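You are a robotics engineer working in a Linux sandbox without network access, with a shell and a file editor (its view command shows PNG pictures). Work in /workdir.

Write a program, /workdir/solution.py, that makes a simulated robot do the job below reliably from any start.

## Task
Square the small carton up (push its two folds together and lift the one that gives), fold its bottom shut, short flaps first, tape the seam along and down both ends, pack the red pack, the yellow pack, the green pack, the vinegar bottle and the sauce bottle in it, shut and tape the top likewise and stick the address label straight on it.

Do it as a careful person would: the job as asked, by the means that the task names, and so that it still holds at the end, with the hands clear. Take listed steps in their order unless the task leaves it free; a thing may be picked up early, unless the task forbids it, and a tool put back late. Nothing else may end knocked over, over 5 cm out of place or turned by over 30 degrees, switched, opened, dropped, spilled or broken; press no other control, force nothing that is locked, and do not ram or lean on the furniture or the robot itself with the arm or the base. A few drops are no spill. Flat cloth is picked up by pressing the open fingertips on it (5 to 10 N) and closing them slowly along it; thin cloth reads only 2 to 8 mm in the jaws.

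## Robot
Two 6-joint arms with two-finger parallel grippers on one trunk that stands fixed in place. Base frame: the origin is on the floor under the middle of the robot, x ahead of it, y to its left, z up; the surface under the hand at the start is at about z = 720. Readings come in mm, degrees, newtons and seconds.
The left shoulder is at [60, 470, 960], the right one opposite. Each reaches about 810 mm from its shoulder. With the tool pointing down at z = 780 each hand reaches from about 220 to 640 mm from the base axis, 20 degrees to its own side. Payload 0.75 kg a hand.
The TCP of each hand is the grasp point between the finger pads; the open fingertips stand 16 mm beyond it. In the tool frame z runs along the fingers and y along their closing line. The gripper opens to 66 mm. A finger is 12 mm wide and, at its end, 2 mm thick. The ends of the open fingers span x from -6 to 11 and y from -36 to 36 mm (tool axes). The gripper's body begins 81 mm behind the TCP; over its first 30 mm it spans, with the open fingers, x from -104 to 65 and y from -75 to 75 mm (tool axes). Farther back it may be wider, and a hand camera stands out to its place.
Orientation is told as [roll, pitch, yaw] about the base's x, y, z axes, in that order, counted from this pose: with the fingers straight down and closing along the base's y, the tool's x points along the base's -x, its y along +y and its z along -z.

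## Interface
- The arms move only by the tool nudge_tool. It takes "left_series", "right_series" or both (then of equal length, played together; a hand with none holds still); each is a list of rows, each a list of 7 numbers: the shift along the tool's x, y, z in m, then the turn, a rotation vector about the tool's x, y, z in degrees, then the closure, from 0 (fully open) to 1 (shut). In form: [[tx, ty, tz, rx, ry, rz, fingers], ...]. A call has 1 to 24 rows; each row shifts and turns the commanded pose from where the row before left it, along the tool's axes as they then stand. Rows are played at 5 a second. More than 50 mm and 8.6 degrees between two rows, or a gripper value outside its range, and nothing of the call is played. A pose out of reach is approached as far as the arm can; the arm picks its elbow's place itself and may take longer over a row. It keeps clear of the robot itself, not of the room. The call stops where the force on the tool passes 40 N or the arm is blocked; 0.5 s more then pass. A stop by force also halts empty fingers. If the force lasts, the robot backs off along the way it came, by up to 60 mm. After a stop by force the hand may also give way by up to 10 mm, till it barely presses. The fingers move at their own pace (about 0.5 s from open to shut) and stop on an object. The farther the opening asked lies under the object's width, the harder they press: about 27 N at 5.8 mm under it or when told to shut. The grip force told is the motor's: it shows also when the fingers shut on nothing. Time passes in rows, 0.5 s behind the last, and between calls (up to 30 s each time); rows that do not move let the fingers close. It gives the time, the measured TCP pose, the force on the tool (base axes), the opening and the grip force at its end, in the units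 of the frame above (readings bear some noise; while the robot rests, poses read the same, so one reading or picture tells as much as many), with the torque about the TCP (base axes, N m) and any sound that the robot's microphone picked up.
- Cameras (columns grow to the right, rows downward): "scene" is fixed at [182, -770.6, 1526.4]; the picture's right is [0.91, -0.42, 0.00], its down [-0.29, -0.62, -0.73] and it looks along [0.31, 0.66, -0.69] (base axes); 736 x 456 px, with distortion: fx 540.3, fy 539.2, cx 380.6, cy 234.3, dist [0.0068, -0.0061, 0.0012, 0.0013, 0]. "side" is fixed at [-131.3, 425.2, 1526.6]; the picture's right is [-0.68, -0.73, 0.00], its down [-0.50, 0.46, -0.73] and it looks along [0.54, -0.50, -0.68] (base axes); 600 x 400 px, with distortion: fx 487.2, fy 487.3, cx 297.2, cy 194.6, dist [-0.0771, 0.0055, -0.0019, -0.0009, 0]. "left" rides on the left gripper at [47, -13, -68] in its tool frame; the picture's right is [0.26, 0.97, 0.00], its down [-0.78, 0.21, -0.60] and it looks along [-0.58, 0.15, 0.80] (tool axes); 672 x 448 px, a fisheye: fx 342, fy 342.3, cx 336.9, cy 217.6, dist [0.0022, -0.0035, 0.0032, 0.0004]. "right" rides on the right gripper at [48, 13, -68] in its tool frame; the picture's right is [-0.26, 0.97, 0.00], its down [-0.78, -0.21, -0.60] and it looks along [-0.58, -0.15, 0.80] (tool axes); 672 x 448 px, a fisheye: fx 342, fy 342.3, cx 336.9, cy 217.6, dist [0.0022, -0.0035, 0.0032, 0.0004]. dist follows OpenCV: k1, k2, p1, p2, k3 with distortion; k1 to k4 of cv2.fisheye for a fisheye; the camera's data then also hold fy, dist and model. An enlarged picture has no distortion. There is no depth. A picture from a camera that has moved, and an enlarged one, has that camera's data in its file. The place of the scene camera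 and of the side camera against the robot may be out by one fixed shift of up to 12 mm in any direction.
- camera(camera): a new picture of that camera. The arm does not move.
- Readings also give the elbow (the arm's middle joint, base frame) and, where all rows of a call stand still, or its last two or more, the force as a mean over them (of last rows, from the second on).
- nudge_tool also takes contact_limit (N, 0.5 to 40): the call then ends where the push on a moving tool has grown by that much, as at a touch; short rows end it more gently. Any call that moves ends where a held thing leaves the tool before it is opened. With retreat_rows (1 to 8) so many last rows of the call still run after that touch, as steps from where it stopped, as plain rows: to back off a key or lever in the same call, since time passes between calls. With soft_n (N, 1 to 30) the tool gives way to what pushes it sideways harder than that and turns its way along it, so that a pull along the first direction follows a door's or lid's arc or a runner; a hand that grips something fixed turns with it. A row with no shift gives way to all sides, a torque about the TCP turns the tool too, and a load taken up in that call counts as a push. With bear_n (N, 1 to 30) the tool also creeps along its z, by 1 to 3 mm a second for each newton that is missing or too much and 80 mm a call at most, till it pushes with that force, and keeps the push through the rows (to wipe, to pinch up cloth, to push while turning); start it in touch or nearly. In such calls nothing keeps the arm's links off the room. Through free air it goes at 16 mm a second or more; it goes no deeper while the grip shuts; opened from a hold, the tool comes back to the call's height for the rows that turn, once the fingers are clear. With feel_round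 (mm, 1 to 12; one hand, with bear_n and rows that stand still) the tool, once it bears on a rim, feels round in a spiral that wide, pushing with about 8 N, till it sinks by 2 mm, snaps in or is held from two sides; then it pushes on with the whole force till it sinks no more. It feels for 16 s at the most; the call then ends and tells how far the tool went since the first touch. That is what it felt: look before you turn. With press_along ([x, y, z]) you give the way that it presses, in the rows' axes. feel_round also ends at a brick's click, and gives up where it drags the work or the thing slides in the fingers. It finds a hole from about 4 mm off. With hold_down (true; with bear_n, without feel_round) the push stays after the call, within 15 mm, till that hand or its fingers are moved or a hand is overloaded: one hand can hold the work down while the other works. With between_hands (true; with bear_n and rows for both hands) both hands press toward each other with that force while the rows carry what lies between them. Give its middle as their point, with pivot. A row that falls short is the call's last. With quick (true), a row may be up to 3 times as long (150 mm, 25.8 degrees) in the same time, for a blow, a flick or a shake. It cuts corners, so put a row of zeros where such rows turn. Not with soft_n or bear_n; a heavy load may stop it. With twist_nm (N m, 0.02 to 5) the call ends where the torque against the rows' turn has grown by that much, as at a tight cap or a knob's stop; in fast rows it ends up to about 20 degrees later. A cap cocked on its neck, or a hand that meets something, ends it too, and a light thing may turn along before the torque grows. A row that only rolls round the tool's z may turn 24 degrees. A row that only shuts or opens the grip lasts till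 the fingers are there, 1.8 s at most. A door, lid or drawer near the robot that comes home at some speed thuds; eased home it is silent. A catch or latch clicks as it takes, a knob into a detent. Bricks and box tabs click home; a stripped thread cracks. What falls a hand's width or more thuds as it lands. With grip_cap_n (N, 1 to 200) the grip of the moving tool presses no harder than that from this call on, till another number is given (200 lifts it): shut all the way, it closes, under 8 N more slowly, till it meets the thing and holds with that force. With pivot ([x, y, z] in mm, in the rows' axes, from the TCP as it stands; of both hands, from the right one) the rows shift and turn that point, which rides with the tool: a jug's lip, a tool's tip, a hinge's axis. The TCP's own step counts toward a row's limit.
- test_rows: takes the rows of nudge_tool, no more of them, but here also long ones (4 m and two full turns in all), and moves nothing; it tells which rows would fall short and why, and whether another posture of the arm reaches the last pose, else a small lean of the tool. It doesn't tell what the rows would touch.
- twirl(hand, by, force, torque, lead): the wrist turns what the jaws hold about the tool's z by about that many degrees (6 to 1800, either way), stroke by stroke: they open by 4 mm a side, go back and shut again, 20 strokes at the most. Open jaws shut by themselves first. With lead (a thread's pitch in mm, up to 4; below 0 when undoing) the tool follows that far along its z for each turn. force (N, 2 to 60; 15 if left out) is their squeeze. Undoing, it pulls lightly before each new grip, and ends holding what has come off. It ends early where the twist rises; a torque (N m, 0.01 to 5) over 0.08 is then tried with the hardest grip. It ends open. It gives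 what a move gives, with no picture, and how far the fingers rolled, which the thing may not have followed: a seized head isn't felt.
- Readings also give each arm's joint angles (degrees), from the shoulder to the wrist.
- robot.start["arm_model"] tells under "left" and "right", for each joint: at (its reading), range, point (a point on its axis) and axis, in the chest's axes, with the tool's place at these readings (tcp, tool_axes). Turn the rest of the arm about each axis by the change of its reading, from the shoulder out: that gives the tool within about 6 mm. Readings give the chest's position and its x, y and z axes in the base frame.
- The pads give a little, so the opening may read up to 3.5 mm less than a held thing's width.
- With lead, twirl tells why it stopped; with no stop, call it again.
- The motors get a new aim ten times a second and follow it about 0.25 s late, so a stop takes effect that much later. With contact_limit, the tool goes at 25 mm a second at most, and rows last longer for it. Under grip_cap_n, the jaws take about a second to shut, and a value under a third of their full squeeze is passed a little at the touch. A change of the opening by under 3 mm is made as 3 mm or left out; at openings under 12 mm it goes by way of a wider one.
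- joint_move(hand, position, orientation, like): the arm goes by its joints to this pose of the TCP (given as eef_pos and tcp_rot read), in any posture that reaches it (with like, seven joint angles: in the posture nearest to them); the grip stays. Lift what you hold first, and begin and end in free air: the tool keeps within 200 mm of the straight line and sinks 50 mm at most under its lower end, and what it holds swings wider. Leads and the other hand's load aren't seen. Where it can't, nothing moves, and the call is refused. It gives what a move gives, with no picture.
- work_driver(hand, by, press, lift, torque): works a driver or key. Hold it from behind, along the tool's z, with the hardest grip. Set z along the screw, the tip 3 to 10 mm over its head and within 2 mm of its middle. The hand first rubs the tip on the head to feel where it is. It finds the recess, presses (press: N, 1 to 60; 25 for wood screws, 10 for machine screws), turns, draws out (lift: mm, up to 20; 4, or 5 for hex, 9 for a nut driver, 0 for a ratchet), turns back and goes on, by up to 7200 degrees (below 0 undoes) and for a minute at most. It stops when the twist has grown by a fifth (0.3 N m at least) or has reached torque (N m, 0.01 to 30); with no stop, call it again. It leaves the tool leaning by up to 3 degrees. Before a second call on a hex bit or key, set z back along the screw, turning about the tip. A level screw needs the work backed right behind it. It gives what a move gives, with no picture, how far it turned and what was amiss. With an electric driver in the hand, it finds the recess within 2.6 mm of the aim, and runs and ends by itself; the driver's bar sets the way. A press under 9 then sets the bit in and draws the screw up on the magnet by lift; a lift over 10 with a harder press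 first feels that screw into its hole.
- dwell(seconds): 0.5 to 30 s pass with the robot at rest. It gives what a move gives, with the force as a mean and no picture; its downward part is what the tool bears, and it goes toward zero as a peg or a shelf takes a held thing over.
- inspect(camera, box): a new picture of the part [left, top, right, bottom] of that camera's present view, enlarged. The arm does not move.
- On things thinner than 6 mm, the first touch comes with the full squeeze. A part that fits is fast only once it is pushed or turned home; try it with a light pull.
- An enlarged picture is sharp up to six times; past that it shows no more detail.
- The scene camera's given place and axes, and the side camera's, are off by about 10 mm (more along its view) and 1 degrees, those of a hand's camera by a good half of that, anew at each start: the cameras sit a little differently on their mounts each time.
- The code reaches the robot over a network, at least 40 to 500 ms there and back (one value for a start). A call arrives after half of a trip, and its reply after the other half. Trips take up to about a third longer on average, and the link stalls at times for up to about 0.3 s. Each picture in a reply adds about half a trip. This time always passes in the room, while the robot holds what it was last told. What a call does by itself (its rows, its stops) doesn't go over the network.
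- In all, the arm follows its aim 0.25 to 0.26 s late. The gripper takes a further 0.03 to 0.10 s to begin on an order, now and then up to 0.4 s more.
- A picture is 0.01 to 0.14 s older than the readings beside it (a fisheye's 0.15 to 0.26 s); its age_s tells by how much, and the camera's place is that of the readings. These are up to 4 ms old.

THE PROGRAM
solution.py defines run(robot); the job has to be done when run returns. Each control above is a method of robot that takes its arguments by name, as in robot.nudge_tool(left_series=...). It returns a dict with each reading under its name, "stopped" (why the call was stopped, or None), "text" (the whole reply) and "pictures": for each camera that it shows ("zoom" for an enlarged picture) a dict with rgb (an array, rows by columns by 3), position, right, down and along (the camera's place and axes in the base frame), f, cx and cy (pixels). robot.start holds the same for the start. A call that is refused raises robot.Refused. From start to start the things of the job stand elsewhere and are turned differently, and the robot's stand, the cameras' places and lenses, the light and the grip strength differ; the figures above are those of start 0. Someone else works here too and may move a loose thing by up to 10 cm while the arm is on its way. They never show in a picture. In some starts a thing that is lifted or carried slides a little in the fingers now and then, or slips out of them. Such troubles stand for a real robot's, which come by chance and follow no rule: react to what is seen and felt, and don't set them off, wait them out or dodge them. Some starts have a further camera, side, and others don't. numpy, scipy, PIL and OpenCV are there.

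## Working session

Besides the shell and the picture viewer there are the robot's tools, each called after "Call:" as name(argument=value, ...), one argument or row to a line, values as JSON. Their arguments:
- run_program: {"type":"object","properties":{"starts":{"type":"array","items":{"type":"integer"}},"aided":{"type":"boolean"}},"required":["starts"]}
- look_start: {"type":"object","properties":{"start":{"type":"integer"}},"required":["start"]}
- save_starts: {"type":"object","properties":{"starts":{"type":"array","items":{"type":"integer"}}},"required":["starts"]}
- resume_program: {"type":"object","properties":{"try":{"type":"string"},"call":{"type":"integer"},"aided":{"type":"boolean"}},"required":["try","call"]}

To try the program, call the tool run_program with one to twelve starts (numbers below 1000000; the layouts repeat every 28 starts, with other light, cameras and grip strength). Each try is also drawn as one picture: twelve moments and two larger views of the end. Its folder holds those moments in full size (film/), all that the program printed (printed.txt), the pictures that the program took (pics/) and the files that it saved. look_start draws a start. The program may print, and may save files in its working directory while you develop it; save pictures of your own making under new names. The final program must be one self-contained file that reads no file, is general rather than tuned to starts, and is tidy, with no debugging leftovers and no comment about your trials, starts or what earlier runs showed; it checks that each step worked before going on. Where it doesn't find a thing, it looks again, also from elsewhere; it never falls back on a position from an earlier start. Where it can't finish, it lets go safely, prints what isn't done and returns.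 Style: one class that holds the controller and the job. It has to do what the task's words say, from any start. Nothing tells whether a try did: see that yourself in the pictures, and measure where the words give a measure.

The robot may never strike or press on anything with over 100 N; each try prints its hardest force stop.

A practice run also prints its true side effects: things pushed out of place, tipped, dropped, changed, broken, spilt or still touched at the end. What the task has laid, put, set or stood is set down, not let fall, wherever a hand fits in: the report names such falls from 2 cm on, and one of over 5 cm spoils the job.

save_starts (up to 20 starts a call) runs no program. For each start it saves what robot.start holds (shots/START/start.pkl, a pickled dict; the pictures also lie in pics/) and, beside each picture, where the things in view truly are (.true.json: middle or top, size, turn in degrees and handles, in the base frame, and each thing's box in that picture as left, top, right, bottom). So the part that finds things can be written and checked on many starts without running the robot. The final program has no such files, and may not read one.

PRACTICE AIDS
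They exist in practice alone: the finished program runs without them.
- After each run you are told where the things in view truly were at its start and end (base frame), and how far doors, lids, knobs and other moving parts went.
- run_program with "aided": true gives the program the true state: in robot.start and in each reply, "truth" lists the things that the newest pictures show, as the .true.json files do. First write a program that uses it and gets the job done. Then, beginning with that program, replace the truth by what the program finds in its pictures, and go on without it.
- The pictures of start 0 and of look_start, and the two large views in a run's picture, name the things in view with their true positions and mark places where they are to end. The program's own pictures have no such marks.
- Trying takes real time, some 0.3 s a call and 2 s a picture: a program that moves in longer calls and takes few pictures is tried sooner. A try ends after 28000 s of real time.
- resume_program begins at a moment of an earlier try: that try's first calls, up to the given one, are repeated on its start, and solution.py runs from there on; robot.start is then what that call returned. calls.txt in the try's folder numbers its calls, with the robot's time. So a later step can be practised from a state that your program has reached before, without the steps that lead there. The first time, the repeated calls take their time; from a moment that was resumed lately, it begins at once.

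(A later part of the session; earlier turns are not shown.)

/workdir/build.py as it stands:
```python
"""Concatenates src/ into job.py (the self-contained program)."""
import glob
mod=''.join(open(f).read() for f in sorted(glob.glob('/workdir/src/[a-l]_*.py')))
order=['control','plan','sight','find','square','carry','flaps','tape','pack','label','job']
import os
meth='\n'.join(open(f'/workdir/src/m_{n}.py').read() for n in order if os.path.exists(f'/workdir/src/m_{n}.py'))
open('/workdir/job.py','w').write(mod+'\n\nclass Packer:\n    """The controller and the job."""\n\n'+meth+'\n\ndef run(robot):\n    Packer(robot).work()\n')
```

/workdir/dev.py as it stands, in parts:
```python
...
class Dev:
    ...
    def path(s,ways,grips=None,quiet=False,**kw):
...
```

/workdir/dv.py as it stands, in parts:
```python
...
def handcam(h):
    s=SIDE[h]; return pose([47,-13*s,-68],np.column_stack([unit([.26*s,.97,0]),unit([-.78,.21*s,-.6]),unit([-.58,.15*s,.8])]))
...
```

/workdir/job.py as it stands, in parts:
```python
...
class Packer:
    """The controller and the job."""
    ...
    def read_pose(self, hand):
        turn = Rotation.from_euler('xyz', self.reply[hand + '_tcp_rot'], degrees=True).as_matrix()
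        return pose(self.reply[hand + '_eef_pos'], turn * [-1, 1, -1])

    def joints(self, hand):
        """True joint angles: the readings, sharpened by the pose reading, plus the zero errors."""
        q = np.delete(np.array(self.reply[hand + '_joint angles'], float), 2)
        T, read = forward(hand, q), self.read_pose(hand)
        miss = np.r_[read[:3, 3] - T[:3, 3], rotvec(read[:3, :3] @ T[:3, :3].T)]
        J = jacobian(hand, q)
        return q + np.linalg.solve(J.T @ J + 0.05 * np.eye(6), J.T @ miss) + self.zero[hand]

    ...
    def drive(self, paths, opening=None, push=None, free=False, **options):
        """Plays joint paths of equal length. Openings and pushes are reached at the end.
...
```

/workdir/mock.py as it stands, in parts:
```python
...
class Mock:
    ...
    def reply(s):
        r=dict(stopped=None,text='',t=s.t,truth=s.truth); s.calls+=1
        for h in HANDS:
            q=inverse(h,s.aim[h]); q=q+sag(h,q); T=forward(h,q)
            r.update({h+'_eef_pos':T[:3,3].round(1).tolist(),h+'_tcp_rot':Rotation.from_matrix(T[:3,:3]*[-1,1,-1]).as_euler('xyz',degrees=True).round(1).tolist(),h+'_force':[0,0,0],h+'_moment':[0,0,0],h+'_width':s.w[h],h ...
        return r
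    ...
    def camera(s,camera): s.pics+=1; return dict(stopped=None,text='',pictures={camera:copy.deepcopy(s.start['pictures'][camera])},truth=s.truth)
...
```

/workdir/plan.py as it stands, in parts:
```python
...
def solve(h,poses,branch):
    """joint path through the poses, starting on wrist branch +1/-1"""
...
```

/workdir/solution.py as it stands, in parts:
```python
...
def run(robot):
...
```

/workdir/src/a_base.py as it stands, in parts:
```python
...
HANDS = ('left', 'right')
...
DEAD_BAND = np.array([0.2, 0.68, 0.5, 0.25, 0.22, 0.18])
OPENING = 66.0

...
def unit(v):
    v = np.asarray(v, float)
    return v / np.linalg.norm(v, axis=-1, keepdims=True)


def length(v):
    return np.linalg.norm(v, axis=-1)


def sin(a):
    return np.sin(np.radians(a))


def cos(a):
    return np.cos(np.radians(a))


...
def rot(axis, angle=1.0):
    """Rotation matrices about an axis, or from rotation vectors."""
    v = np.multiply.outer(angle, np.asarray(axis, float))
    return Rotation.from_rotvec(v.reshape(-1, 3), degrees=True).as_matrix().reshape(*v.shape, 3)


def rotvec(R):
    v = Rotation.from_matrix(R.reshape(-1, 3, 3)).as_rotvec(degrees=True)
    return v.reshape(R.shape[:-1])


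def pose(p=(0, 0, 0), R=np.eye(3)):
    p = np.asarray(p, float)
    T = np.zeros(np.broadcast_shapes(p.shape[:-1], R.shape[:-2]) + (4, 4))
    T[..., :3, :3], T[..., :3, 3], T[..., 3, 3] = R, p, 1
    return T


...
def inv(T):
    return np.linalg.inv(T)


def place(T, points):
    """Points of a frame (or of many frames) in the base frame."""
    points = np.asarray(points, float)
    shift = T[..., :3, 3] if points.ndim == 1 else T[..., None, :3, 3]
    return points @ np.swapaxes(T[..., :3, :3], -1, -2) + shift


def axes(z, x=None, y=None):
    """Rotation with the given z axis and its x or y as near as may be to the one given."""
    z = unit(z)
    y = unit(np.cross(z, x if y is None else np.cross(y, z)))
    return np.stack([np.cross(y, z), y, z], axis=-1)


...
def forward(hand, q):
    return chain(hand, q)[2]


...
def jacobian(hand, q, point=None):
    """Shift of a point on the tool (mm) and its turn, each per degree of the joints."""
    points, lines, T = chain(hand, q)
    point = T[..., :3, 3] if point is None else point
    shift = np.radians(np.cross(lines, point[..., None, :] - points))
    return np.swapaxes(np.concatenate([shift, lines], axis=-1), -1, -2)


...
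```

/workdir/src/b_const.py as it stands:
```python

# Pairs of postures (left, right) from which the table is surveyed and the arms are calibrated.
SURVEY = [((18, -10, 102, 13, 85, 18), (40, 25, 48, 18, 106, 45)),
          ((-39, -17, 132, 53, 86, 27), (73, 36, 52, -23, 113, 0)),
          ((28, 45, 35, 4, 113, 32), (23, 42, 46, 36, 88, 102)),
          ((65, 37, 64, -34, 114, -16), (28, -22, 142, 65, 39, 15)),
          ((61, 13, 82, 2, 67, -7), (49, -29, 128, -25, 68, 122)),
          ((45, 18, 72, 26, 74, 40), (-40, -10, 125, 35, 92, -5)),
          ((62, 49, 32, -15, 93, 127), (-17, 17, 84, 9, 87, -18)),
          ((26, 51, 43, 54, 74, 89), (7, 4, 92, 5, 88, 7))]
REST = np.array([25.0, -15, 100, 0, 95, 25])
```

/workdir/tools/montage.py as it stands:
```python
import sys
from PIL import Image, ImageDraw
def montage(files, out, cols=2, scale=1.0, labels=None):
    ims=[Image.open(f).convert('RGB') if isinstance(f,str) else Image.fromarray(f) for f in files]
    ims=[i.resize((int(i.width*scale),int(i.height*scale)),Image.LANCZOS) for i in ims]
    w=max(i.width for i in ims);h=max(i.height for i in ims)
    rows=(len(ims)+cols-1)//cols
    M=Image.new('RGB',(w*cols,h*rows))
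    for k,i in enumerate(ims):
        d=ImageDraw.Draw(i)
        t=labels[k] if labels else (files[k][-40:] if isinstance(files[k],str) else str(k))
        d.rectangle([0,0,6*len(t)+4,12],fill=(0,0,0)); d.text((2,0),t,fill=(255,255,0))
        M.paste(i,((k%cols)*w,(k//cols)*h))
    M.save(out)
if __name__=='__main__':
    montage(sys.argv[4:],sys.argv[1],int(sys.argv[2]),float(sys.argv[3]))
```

View /workdir/view/m.png

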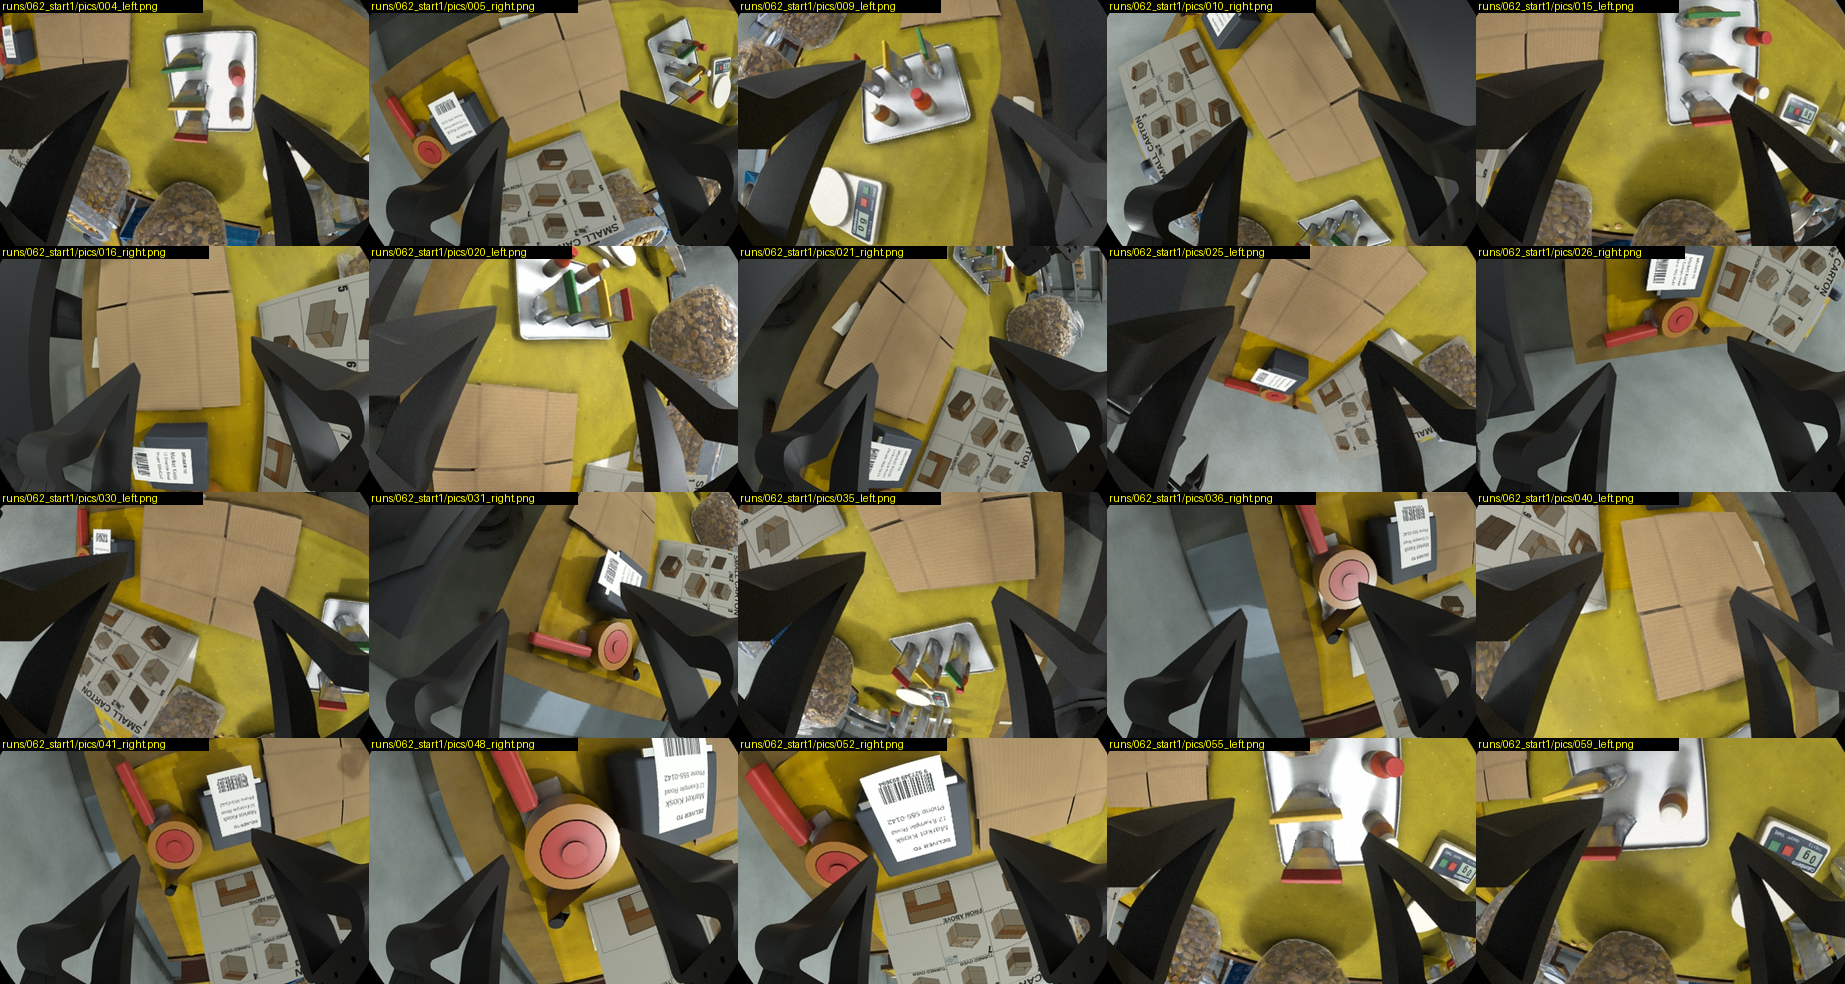

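```bash
cd /workdir; cat > src/c_optics.py <<'E'


def pixels(view, points):
    """Where points of the base frame appear in a picture."""
    p = (np.asarray(points, float) - view['pose'][:3, 3]) @ view['pose'][:3, :3]
    k = view['dist']
    if view['model'] == 'fisheye':
        r = np.maximum(length(p[..., :2]), 1e-9)
        t = np.arctan2(r, p[..., 2])
        xy = p[..., :2] * (t * np.polyval([*k[::-1], 1], t * t) / r)[..., None]
    else:
        xy = p[..., :2] / np.maximum(p[..., 2:], 1)
        x, y, r2 = xy[..., 0], xy[..., 1], np.minimum((xy * xy).sum(-1), 1.5)
        xy = (xy * np.polyval([k[4], k[1], k[0], 1], r2)[..., None]
              + np.stack([2 * k[2] * x * y + k[3] * (r2 + 2 * x * x), k[2] * (r2 + 2 * y * y) + 2 * k[3] * x * y], -1))
    return xy * view['focal'] + view['centre']


def sight_lines(view, uv):
    """Unit vectors in the camera's frame through pixels of a fisheye picture."""
    xy = (np.asarray(uv, float) - view['centre']) / view['focal']
    t = r = np.maximum(length(xy), 1e-9)
    for _ in range(4):
        t = r / np.polyval([*view['dist'][::-1], 1], t * t)
    return np.concatenate([xy * (np.sin(t) / r)[..., None], np.cos(t)[..., None]], axis=-1)


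def features(view):
    grey = cv2.createCLAHE(2.0, (6, 4)).apply(cv2.cvtColor(view['rgb'], cv2.COLOR_RGB2GRAY))
    keys, looks = cv2.SIFT_create(2500, contrastThreshold=0.015).detectAndCompute(grey, None)
    if len(keys) < 2:
        return np.zeros((2, 2)), np.zeros((2, 128), np.float32)
    return np.array([k.pt for k in keys]) - 0.25, np.sqrt(looks / np.maximum(looks.sum(1, keepdims=True), 1))


def matches(first, second):
    """Pixels of two pictures that look alike, and like no others."""
    likeness = first[1] @ second[1].T
    rows, best = np.arange(len(likeness)), likeness.argmax(1)
    mutual, top = likeness.argmax(0)[best] == rows, likeness[rows, best]
    likeness[rows, best] = 0
    good = mutual & (1 - top < 0.55 * (1 - likeness.max(1)))
    return first[0][good], second[0][best[good]]
E
cat > src/m_sight.py <<'E'
    # ------------------------------------------------------------------ cameras

    def photo(self, hand):
        """A picture of a hand's camera with the arm at rest."""
        self.drive({hand: [self.goal[hand]]})
        picture = self.robot.camera(camera=hand)['pictures'][hand]
        return self.view_of(hand, picture)

    def view_of(self, hand, picture):
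        given = pose(picture['position'], axes(picture['along'], x=np.array(picture['right'])))
        view = {'rgb': picture['rgb'], 'hand': hand, 'model': picture['model'], 'dist': np.array(picture['dist']),
                'focal': np.array([picture['f'], picture['fy']]), 'centre': np.array([picture['cx'], picture['cy']]),
                'read': self.joints(hand) - self.zero[hand] - BACKLASH * self.sense[hand],
                'seat': inv(self.read_pose(hand)) @ given, 'opening': self.reply[hand + '_width']}
        return self.locate(view)

    def locate(self, view, slack=0.0):
        """Gives a picture the pose that follows from the present calibration."""
        hand = view['hand']
        view['joints'] = view['read'] + self.zero[hand] + slack
        view['tool'] = forward(hand, view['joints'])
        view['pose'] = view['tool'] @ self.mount[hand] @ view['seat']
        return view

    def calibrate(self, views):
        """Finds the joints' zero errors and the cameras' seats from points seen in pairs of pictures.

        Each picture also gets a little slack of its own in every joint. Returns the number of
        point pairs that agree with the result.
        """
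        found, pairs = [features(view) for view in views], []
        for i, j in itertools.combinations(range(len(views)), 2):
            a, b = matches(found[i], found[j])
            moved = length(a - b) > 6
            if moved.sum() >= 8:
                pairs.append((i, j, sight_lines(views[i], a[moved]), sight_lines(views[j], b[moved])))
        spread = np.array(([2, 1, 1, 4, 3, 3] + [5, 5, 5, 0.3, 0.3, 0.3]) * 2 + [0.08] * 6 * len(views))
        state, agreeing = np.zeros(len(spread)), 0
        for tolerance in [30, 20, 14, 10, 7, 5, 3.5, 2.5, 2, 1.5, 1.2, 1, 0.8] + [0.7] * 7:
            effects = self.apply_calibration(views, state)
            normal, gradient, agreeing = np.diag(spread ** -2.0), state / spread ** 2, 0
            for i, j, a, b in pairs:
                A, B = views[i]['pose'], views[j]['pose']
                a, b, base = a @ A[:3, :3].T, b @ B[:3, :3].T, B[:3, 3] - A[:3, 3]
                e, across = unit(base), np.cross(a, b)
                scale = views[i]['focal'][0] / np.hypot(length(np.cross(a, e)), length(np.cross(b, e)))
                miss = across @ e * scale
                slide = (across - np.outer(across @ e, e)) / length(base)
                rows = (np.hstack([-slide, np.radians(np.cross(a, np.cross(b, e)))]) @ effects[i]
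                        + np.hstack([slide, np.radians(np.cross(b, np.cross(e, a)))]) @ effects[j]) * scale[:, None]
                weight = 1 / (1 + (miss / tolerance) ** 2) ** 2 / tolerance ** 2
                normal += rows.T * weight @ rows
                gradient += rows.T @ (weight * miss)
                agreeing += np.sum(np.abs(miss) < 1)
            state -= np.linalg.solve(normal, gradient)
        self.apply_calibration(views, state)
        return agreeing

    def apply_calibration(self, views, state):
        """Adopts a calibration and tells how each camera pose changes with each of its numbers."""
        for hand, part in zip(HANDS, state[:24].reshape(2, 12)):
            self.goal[hand] = self.goal[hand] + part[:6] - self.zero[hand]
            self.zero[hand] = part[:6].copy()
            eye = next(view['seat'][:3, 3] for view in views if view['hand'] == hand)
            self.mount[hand] = pose(eye + part[6:9], rot(part[9:])) @ pose(-eye)
        effects = np.zeros((len(views), 6, len(state)))
        for k, view in enumerate(views):
            own, first = slice(24 + 6 * k, 30 + 6 * k), 12 * HANDS.index(view['hand'])
            self.locate(view, state[own])
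            J = jacobian(view['hand'], view['joints'], view['pose'][:3, 3])
            effects[k][:, own] = effects[k][:, first:first + 6] = J
            effects[k][:, first + 6:first + 12] = np.kron(np.eye(2), view['tool'][:3, :3])
        return effects
E
sed -i 's/^OPENING = 66.0/BACKLASH = 0.08\nOPENING = 66.0/' src/a_base.py; python build.py
cat > tools/load.py <<'E'
import sys,pickle; sys.path.insert(0,'/workdir')
from dv import *
import mock
def mkview(p,h,q,sense,read,pic):
    given=pose(pic['position'],axes(pic['along'],x=np.array(pic['right'])))
    return p.locate({'rgb':pic['rgb'],'hand':h,'model':pic['model'],'dist':np.array(pic['dist']),'focal':np.array([pic['f'],pic['fy']]),'centre':np.array([pic['cx'],pic['cy']]),'read':q-BACKLASH*sense,'seat':inv(read)@given,'opening':66})
def load(run):
    shots,fixed,T=pickle.load(open(f'/workdir/runs/{run}/data.pkl','rb')); p=Packer(mock.Mock(0))
    V=[mkview(p,*s[:5]) for s in shots]; n=p.calibrate(V[:16]); [p.locate(v) for v in V[16:]]
    return p,V,T,n
def show(p):
    for h in HANDS: print('   ',h,p.zero[h].round(2).tolist(),(place(p.mount[h],handcam(h)[:3,3])-handcam(h)[:3,3]).round(1),rotvec(p.mount[h][:3,:3]).round(2).tolist())
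E
python - <<'E'
import sys; sys.path.insert(0,'tools')
from load import *
for run in('012_start13','012_start2'):
    log,shots,T=pickle.load(open(f'runs/{run}/data.pkl','rb'))
    for sel in (range(0,48,3),range(1,48,3),range(2,48,3)):
        p=Packer(mock.Mock(0)); V=[mkview(p,shots[i][0],shots[i][1],shots[i][3],pose(*shots[i][2]),shots[i][4]) for i in sel]
        t=time.time(); print(run,p.calibrate(V),round(time.time()-t,1)); show(p)
for s in (0,1,7):
    p,V,T,n=load(f'062_start{s}'); print(s,n); show(p)
E
```

```text
012_start13 1668 12.1
    left [0.1, 0.12, -0.35, -0.8, 2.19, -2.13] [ 2.2  0.7 -4.9] [0.19, -0.01, 0.01]
    right [1.19, 0.47, -0.2, -2.47, 0.25, -0.59] [ 4.3  2.  -2. ] [-0.39, -0.03, -0.01]
012_start13 2319 13.6
    left [0.27, -0.04, -0.28, -0.65, 2.06, -2.18] [ 1.2  0.6 -4.3] [-0.06, -0.01, 0.02]
    right [0.95, 0.2, 0.13, -2.36, 0.15, -0.96] [ 4.5  1.9 -4.1] [-0.18, 0.18, -0.01]
012_start13 1574 12.0
    left [0.5, 1.09, -0.84, -0.88, 2.0, -2.0] [-0.2  0.7 -2.3] [0.16, 0.14, 0.01]
    right [1.17, 0.85, 0.13, -2.3, -0.18, -0.58] [2.4 1.1 1. ] [-0.22, 0.18, -0.01]
012_start2 3111 11.8
    left [2.67, 0.42, -0.69, -5.8, -1.56, -0.3] [-10.3   5.    5.3] [0.12, -0.24, -0.0]
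    right [-1.47, 0.04, -0.18, 2.3, 2.37, 3.61] [-1.1  4.  -5.2] [-0.05, 0.0, 0.02]
012_start2 2308 11.8
    left [2.56, 0.5, -0.66, -5.66, -1.61, -0.31] [-9.1  5.6  2.9] [0.18, -0.34, -0.01]
    right [-1.54, 0.14, -0.31, 2.27, 2.44, 3.41] [ 0.7  5.1 -6.3] [0.18, -0.0, 0.02]
012_start2 2654 11.8
    left [2.55, 0.31, -0.46, -5.78, -1.66, -0.44] [-11.3   5.8   5.7] [0.22, -0.31, -0.0]
    right [-1.57, 0.19, -0.26, 2.11, 2.33, 3.48] [-0.6  5.2 -4.3] [0.06, -0.01, 0.02]
0 2053
    left [-1.1, -0.1, 0.17, 3.89, -1.16, -0.21] [-5.5  4.8 12.2] [0.38, 0.32, -0.0]
    right [0.47, 0.26, 0.08, -1.84, -0.51, 1.95] [-8.1  1.4 14.9] [0.61, 0.06, 0.01]
1 2842
    left [0.39, 0.39, -0.46, -1.13, 0.2, -2.18] [-8.1 -2.8  4.1] [-0.08, 0.35, 0.04]
    right [1.28, 0.5, -0.65, -3.4, -0.2, -3.58] [11.3 -2.3 -1.7] [-0.77, 0.58, -0.02]
7 3156
    left [-0.22, 0.41, -0.35, -1.36, 2.27, -2.4] [-1.6 -4.9  2. ] [0.05, -0.16, 0.04]
    right [0.06, 0.28, -0.25, 1.37, -0.65, -3.8] [ 5.3 -6.  -5. ] [0.44, 0.09, -0.02]
```

```bash
cd /workdir; cat > /tmp/f.py <<'E'
import sys; sys.path.insert(0,'/workdir/tools')
from load import *
from montage import montage
ims=[]; keep={}
for run in('062_start0','062_start1','062_start7','012_start13','012_start2'):
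    if run[1]=='6': p,V,T,n=load(run)
    else:
        log,shots,T=pickle.load(open(f'runs/{run}/data.pkl','rb')); p=Packer(mock.Mock(0)); V=[mkview(p,s[0],s[1],s[3],pose(*s[2]),s[4]) for s in shots[::2]]; p.calibrate(V); show(p)
    for h in HANDS:
        S=[v for v in V if v['hand']==h]; im=np.percentile([v['rgb'] for v in S],70,axis=0).astype(np.uint8); v=dict(S[0]); v['pose']=p.mount[h]@v['seat']; v['rgb']=im; keep[run,h]=(v,S[0]['seat'])
        for sy in(-1,1):
            uv=pixels(v,np.array([[x,y*sy,16] for x in(-6,11) for y in(33,36)])); c=uv.mean(0).astype(int); k=5
            crop=cv2.resize(np.clip((im[c[1]-35:c[1]+35,c[0]-35:c[0]+35]/255.)**.6*255,0,255).astype(np.uint8),None,fx=k,fy=k,interpolation=cv2.INTER_CUBIC)
            for u,col in zip(uv,[(255,0,0),(0,255,0),(0,0,255),(0,255,255)]): cv2.circle(crop,tuple(((u-c+35.5)*k).astype(int)),3,col,-1)
            ims.append(crop)
pickle.dump(keep,open('cal/fingers.pkl','wb'))
montage(ims,'view/m.png',4,.8)
E
python /tmp/f.py
```

```text
    left [0.15, 0.61, -0.89, -0.88, 2.38, -1.95] [ 2.8 -1.1 -5.8] [0.12, 0.03, 0.02]
    right [1.12, 0.21, 0.27, -2.45, -0.14, -0.82] [ 4.1  1.6 -2.7] [-0.33, 0.15, -0.02]
    left [2.64, 0.57, -0.68, -5.8, -1.71, -0.36] [-10.8   5.9   5.4] [0.2, -0.29, -0.01]
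    right [-1.63, 0.17, -0.2, 2.24, 2.32, 3.48] [-0.7  4.9 -4.6] [0.05, 0.02, 0.02]
```

View /workdir/view/m.png

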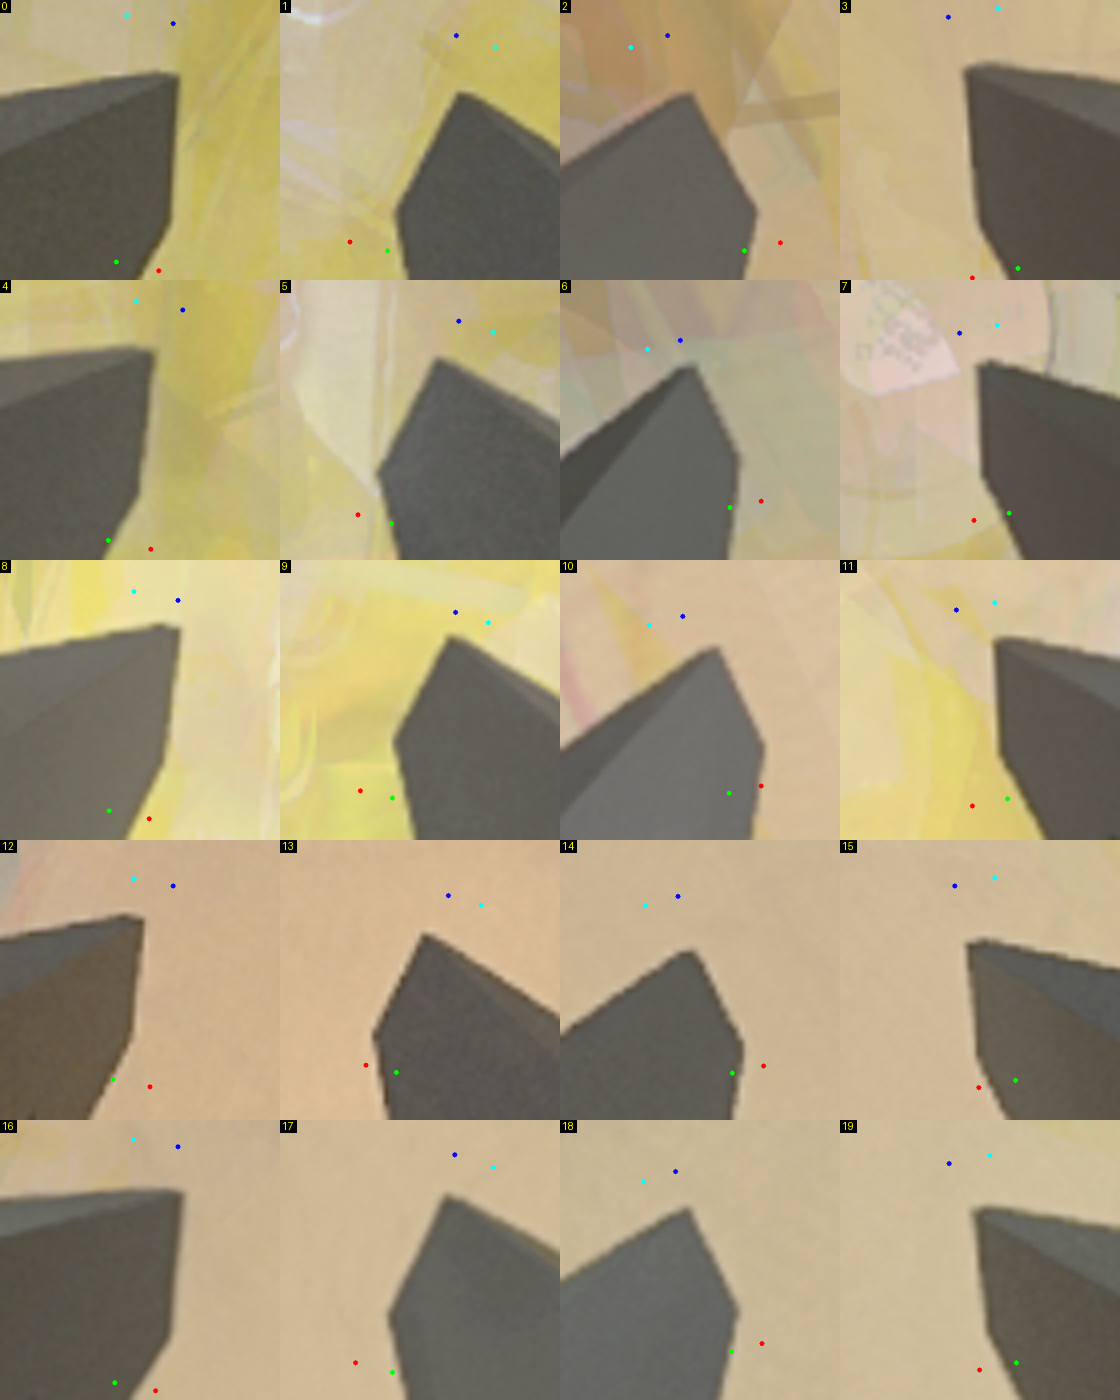

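```bash
cd /workdir; cat >> src/c_optics.py <<'E'


def sample(image, uv):
    """Colours at pixel places of any shape; NaN outside the picture."""
    flat = uv.reshape(-1, 2).astype(np.float32)
    flat = np.concatenate([flat, np.zeros((-len(flat) % 1000, 2), np.float32)]).reshape(-1, 1000, 2)
    values = cv2.remap(image, flat, None, cv2.INTER_LINEAR, borderValue=(np.nan,) * 4)
    return values.reshape(-1, *image.shape[2:])[:uv.size // 2].reshape(uv.shape[:-1] + image.shape[2:])


def along(segments, spacing):
    """Points on line segments, and the direction at each."""
    points, ways = [], []
    for a, b in np.asarray(segments, float):
        n = max(1, round(length(b - a) / spacing))
        points.append(a + np.outer((np.arange(n) + 0.5) / n, b - a))
        ways.append(np.tile(unit(b - a), (n, 1)))
    return np.concatenate(points), np.concatenate(ways)


def cross_sections(view, image, points, ways, reach):
    """An image sampled every half pixel across model edges; also the edges' pixels and normals."""
    uv = pixels(view, points)
    way = unit(pixels(view, points + ways) - uv + 1e-9)
    normal = way[:, ::-1] * [1, -1]
    spots = uv[:, None] + np.arange(-reach, reach + 0.1, 0.5)[:, None] * normal[:, None]
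    return np.mean([sample(image, spots + k * way[:, None]) for k in (-1.5, 0, 1.5)], axis=0), uv, normal


def peaks(strength):
    """Offset from the middle (pixels) and height of each row's highest peak."""
    k = np.clip(strength.argmax(1), 1, strength.shape[1] - 2)
    a, b, c = (strength[np.arange(len(k)), k + i] for i in (-1, 0, 1))
    fine = np.clip((a - c) / np.minimum(2 * (a - 2 * b + c), -1e-9), -1, 1)
    return (k + fine - (strength.shape[1] - 1) / 2) / 2, b
E
python build.py; cat > /tmp/f.py <<'E'
import sys; sys.path.insert(0,'/workdir/tools')
from load import *
from scipy.optimize import least_squares
K=pickle.load(open('cal/fingers.pkl','rb'))
def segs(g,s,L=35):
    x0,x1,y,z,k0,k1,k2,t=g
    S=np.array([[[x0-k0*L,y*s,z-L],[x0,y*s,z]],[[x0,y*s,z],[x1,y*s,z]],[[x1,(y+t)*s,z],[x1+k1*L,(y+t+k2*L)*s,z-L]]])
    return S if s>0 else S[:,::-1]
def model(g):
    P=[];W=[]
    for s in(1,-1):
        for (a,b),n in zip(segs(g,s),(8,5,8)): k=np.linspace(.12,.88,n); P.append(a+np.outer(k,b-a)); W.append(np.tile(unit(b-a),(n,1)))
    return np.concatenate(P),np.concatenate(W)
g=np.array([-3,7.5,33,16,.27,.27,.4,1.5]); g0=g.copy(); d=np.zeros((10,3)); views=[v for v,_ in K.values()]
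sh=lambda v,e:dict(v,pose=pose(e)@v['pose'])
for reach in(16,10,6,4):
    obs=[]
    for v,e in zip(views,d):
        prof,uv,n=cross_sections(sh(v,e),v['rgb'].astype(np.float32).mean(2),*model(g),reach); G=ndimage.gaussian_filter1d(prof,1.5,axis=1,order=1)
        off,h=peaks(np.abs(G)); obs.append((uv+off[:,None]*n,n))
    def res(x): return np.concatenate([((pixels(sh(v,e),model(x[:8])[0])-o)*n).sum(1)/.3 for v,e,(o,n) in zip(views,x[8:].reshape(10,3),obs)]+[x[8:]/1.5,(x[:8]-g0)/[5,5,.3,1,1,1,1,2]])
    r=least_squares(res,np.r_[g,d.ravel()],loss='soft_l1'); g=r.x[:8]; d=r.x[8:].reshape(10,3); print(g.round(3).tolist(),np.median(np.abs(r.fun[:420]))*.3)
for k,e in zip(K,d): print(k,e)
print(r.fun[:420].reshape(10,42).mean(0)*.3); print(np.sign(G[np.arange(42),np.abs(G).argmax(1)]))
E
python /tmp/f.py
```

```text
[-1.559, 8.525, 33.005, 14.975, 0.198, 0.205, 0.428, 0.889] 0.6183915249201268
[-2.008, 8.31, 33.251, 15.536, 0.197, 0.204, 0.423, 0.64] 0.5588484496947318
[-2.006, 8.339, 33.242, 15.516, 0.196, 0.202, 0.432, 0.549] 0.5556486993301358
[-2.001, 8.344, 33.238, 15.511, 0.196, 0.202, 0.432, 0.543] 0.5570486642550591
('062_start0', 'left') [ 0.1 -0.8  0.3]
('062_start0', 'right') [ 0.6 -1.  -0.4]
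('062_start1', 'left') [-0.1  1.2  0.2]
('062_start1', 'right') [-1.  -0.5  0.2]
('062_start7', 'left') [-0.7 -0.4 -1.1]
('062_start7', 'right') [-0.4 -2.4  0.4]
('012_start13', 'left') [-0.2  2.   1. ]
('012_start13', 'right') [ 1.2 -0.3  0.6]
('012_start2', 'left') [ 0.4 -0.7 -1.3]
('012_start2', 'right') [ 0.  -0.6  0.9]
[ 0.8  0.6  0.6  0.4  0.2  0.  -0.1 -0.3 -0.5 -0.4 -0.4 -0.3 -0.2  0.1  0.   0.2  0.2  0.2  0.2  0.2  0.3 -0.3 -0.2  0.1  0.3  0.5  0.7  0.9  1.  -0.5 -0.5 -0.5 -0.5
 -0.5  0.1  0.   0.1  0.   0.1  0.   0.  -0.1]
[1. 1. 1. 1. 1. 1. 1. 1. 1. 1. 1. 1. 1. 1. 1. 1. 1. 1. 1. 1. 1. 1. 1. 1. 1. 1. 1. 1. 1. 1. 1. 1. 1. 1. 1. 1. 1. 1. 1. 1. 1. 1.]
```

```bash
cd /workdir; cat >> src/b_const.py <<'E'

# Outline of an open finger's end as its camera sees it (tool frame).
FINGER_OUTLINE = np.array([[[-9, 33.2, -19.4], [-2.4, 33.2, 13.6]], [[-1, 33.2, 15.6], [7.3, 33.2, 15.6]],
                           [[8.7, 34.6, 13.6], [15.3, 48.8, -19.4]]])
E
python - <<'E'
s=open('/workdir/src/m_sight.py').read()
s=s.replace("""                agreeing += np.sum(np.abs(miss) < 1)
""","""                agreeing += np.sum(np.abs(miss) < 1)
            for hand, first in zip(HANDS, (6, 18)) if tolerance < 2 else ():
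                miss, rows = self.finger_misses(steady[hand], 12 if tolerance > 1 else 5)
                weight = 0.5 / (1 + (miss / tolerance / 3) ** 2)
                normal[first:first + 3, first:first + 3] += rows.T * weight @ rows
                gradient[first:first + 3] += rows.T @ (weight * miss)
""")
s=s.replace("""        spread = np.array(""","""        steady = {}
        for hand in HANDS:
            own = [view for view in views if view['hand'] == hand]
            steady[hand] = dict(own[0], grey=np.percentile([v['rgb'].mean(2) for v in own], 70, axis=0).astype('f'))
        spread = np.array(""")
s+='''
    def finger_misses(self, view, reach):
        """How far the fingers' outline is drawn from where it is seen, and how a shift of the camera changes that."""
        view = dict(view, pose=self.mount[view['hand']] @ view['seat'])
        points, ways = along(np.concatenate([FINGER_OUTLINE, FINGER_OUTLINE[:, ::-1] * [1, -1, 1]]), 3)
        grey, uv, normal = cross_sections(view, view['grey'], points, ways, reach)
        offset, _ = peaks(ndimage.gaussian_filter1d(np.nan_to_num(grey), 1.5, axis=1, order=1))
        return -offset, np.stack([((pixels(view, points - e) - uv) * normal).sum(1) for e in np.eye(3)], axis=1)
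'''
open('/workdir/src/m_sight.py','w').write(s)
E
python build.py; python - <<'E'
import sys; sys.path.insert(0,'tools')
from load import *
for run in('012_start13',):
    log,shots,T=pickle.load(open(f'runs/{run}/data.pkl','rb'))
    for sel in (range(0,48,3),range(1,48,3),range(2,48,3)):
        p=Packer(mock.Mock(0)); V=[mkview(p,shots[i][0],shots[i][1],shots[i][3],pose(*shots[i][2]),shots[i][4]) for i in sel]
        t=time.time(); print(run,p.calibrate(V),round(time.time()-t,1)); show(p)
for s in (0,1,7):
    p,V,T,n=load(f'062_start{s}'); print(s,n); show(p)
    F=[features(v) for v in V[:16]]; Pz=[]
    for i,j in itertools.combinations(range(16),2):
        a,b=matches(F[i],F[j]); A,B=V[i]['pose'],V[j]['pose']; a=sight_lines(V[i],a)@A[:3,:3].T; b=sight_lines(V[j],b)@B[:3,:3].T
        n=np.cross(a,b); base=B[:3,3]-A[:3,3]; t=(np.cross(base,b)*n).sum(1)/(n*n).sum(1); P=A[:3,3]+a*t[:,None]
        Pz.append(P[(np.abs(unit(n)@base)<1)&(length(n)>.3)&(t>0)])
    P=np.concatenate(Pz); m=(P[:,0]>200)&(P[:,0]<650); print(np.histogram(P[m,2],np.arange(712,740,1))[0],np.histogram(P[m,2],np.arange(790,802,1))[0])
E
```

```text
012_start13 1653 11.9
    left [0.23, 0.29, -0.39, -0.82, 2.16, -2.03] [ 2.6  1.3 -4.5] [0.22, -0.08, 0.15]
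    right [1.22, 0.58, -0.17, -2.39, 0.19, 0.1] [ 5.5  0.3 -1.7] [-0.45, -0.12, -0.61]
012_start13 2324 12.7
    left [0.19, 0.07, -0.36, -0.63, 2.0, -2.13] [ 2.4  1.1 -4.1] [-0.12, -0.09, 0.15]
    right [0.93, 0.09, 0.17, -2.45, 0.07, -1.45] [ 3.6  2.7 -2.8] [-0.17, 0.25, 0.42]
012_start13 1557 11.0
    left [0.64, 1.2, -0.67, -0.84, 1.97, -1.88] [ 2.5  0.9 -4.7] [0.16, 0.09, 0.11]
    right [1.54, 1.18, -0.06, -2.24, -0.08, 0.62] [ 5.1 -2.  -2.3] [-0.7, 0.1, -0.93]
0 2056
    left [-1.1, -0.16, 0.19, 3.88, -1.1, -0.43] [-5.5  3.8 12.6] [0.31, 0.29, -0.22]
    right [0.51, 0.48, -0.11, -1.86, -0.47, 2.31] [-7.4 -0.2 14. ] [0.52, 0.04, -0.29]
[ 1  2  5  9  3 12 20 30 33  9  6  5  3  3  8 22 20 19 14 28 54 34 10  2  3  0  1] [ 2  3  5 13 13  9  3  0  1  0  0]
1 2827
    left [0.45, 0.44, -0.42, -1.15, 0.11, -1.87] [-8.2 -0.9  4.2] [0.04, 0.36, 0.35]
    right [1.35, 0.45, -0.57, -3.39, -0.24, -3.05] [10.2 -3.6 -1.2] [-0.83, 0.67, -0.54]
[ 1  0  2  4  3  5 19 15 19 11  5  3  0  2  4  6  5  6 13 43 47 63 20  7  2  2  5] [ 0  2  8 10 28 34 17  7  3  0  0]
7 3130
    left [-0.17, 0.47, -0.25, -1.39, 2.27, -2.49] [-2.6 -5.2  1.3] [0.07, -0.11, -0.12]
    right [0.25, 0.43, -0.4, 1.38, -0.66, -2.48] [  4.9 -10.3  -4.1] [0.23, 0.14, -1.21]
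[  0   5   1   8   8  41 104  55  34  10  10   5   5   9  11  15  21  29  55  91 113  58  25  13   4   9   3] [ 2  4  9  6 10  2  2  0  0  1  0]
```

```bash
cd /workdir; python - <<'E'
s=open('/workdir/src/m_sight.py').read()
s=s.replace("normal[first:first + 3, first:first + 3]","normal[first:first + 6, first:first + 6]").replace("gradient[first:first + 3]","gradient[first:first + 6]")
s=s.replace("""        return -offset, np.stack([((pixels(view, points - e) - uv) * normal).sum(1) for e in np.eye(3)], axis=1)
""","""        arms = np.radians(points - view['pose'][:3, 3])
        changes = [X, Y, Z] + [np.cross(e, arms) for e in (X, Y, Z)]
        return -offset, np.stack([((pixels(view, points - c) - uv) * normal).sum(1) for c in changes], axis=1)
""").replace("and how a shift of the camera changes that","and how the camera's seat changes that")
open('/workdir/src/m_sight.py','w').write(s)
E
python build.py; python - <<'E'
import sys; sys.path.insert(0,'tools')
from load import *
for run in('012_start13',):
    log,shots,T=pickle.load(open(f'runs/{run}/data.pkl','rb'))
    for sel in (range(0,48,3),range(1,48,3),range(2,48,3)):
        p=Packer(mock.Mock(0)); V=[mkview(p,shots[i][0],shots[i][1],shots[i][3],pose(*shots[i][2]),shots[i][4]) for i in sel]
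        t=time.time(); print(run,p.calibrate(V),round(time.time()-t,1)); show(p)
for s in (0,1,7):
    p,V,T,n=load(f'062_start{s}'); print(s,n); show(p); pickle.dump((p.zero,p.mount,V,T),open(f'cal/v{s}.pkl','wb'))
E
```

```text
012_start13 1656 11.3
    left [0.2, 0.21, -0.37, -0.85, 2.17, -2.51] [ 2.5  0.6 -4.7] [0.25, -0.05, -0.37]
    right [1.19, 0.5, -0.13, -2.42, 0.17, -0.62] [ 5.4  1.3 -1.9] [-0.42, -0.08, 0.03]
012_start13 2322 10.9
    left [0.22, 0.09, -0.34, -0.73, 2.05, -2.72] [ 2.4  0.2 -4.4] [0.0, -0.05, -0.5]
    right [1.03, 0.11, 0.16, -2.45, 0.1, -0.9] [ 3.7  2.  -2.7] [-0.28, 0.21, -0.0]
012_start13 1571 11.6
    left [0.5, 1.09, -0.67, -0.85, 1.94, -2.2] [ 2.4  0.5 -5. ] [0.23, 0.16, -0.24]
    right [1.4, 1.19, -0.17, -2.23, -0.1, -0.59] [ 4.9 -0.2 -2.3] [-0.39, 0.13, 0.01]
0 2054
    left [-1.08, -0.11, 0.13, 3.82, -1.08, -0.44] [-5.5  3.8 12.6] [0.4, 0.32, -0.26]
    right [0.51, 0.38, -0.01, -1.87, -0.49, 1.33] [-7.7  1.  14.9] [0.52, 0.01, 0.69]
1 2831
    left [0.43, 0.43, -0.42, -1.13, 0.12, -2.21] [-8.3 -1.4  4.3] [0.02, 0.36, -0.01]
    right [1.34, 0.45, -0.59, -3.37, -0.23, -3.35] [10.2 -3.2 -1.1] [-0.77, 0.63, -0.26]
7 3139
    left [-0.15, 0.44, -0.24, -1.39, 2.27, -2.16] [-2.5 -4.7  1.3] [0.12, -0.12, 0.18]
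    right [0.2, 0.4, -0.38, 1.42, -0.64, -4.06] [ 4.9 -8.  -4.4] [0.37, 0.11, 0.32]
```

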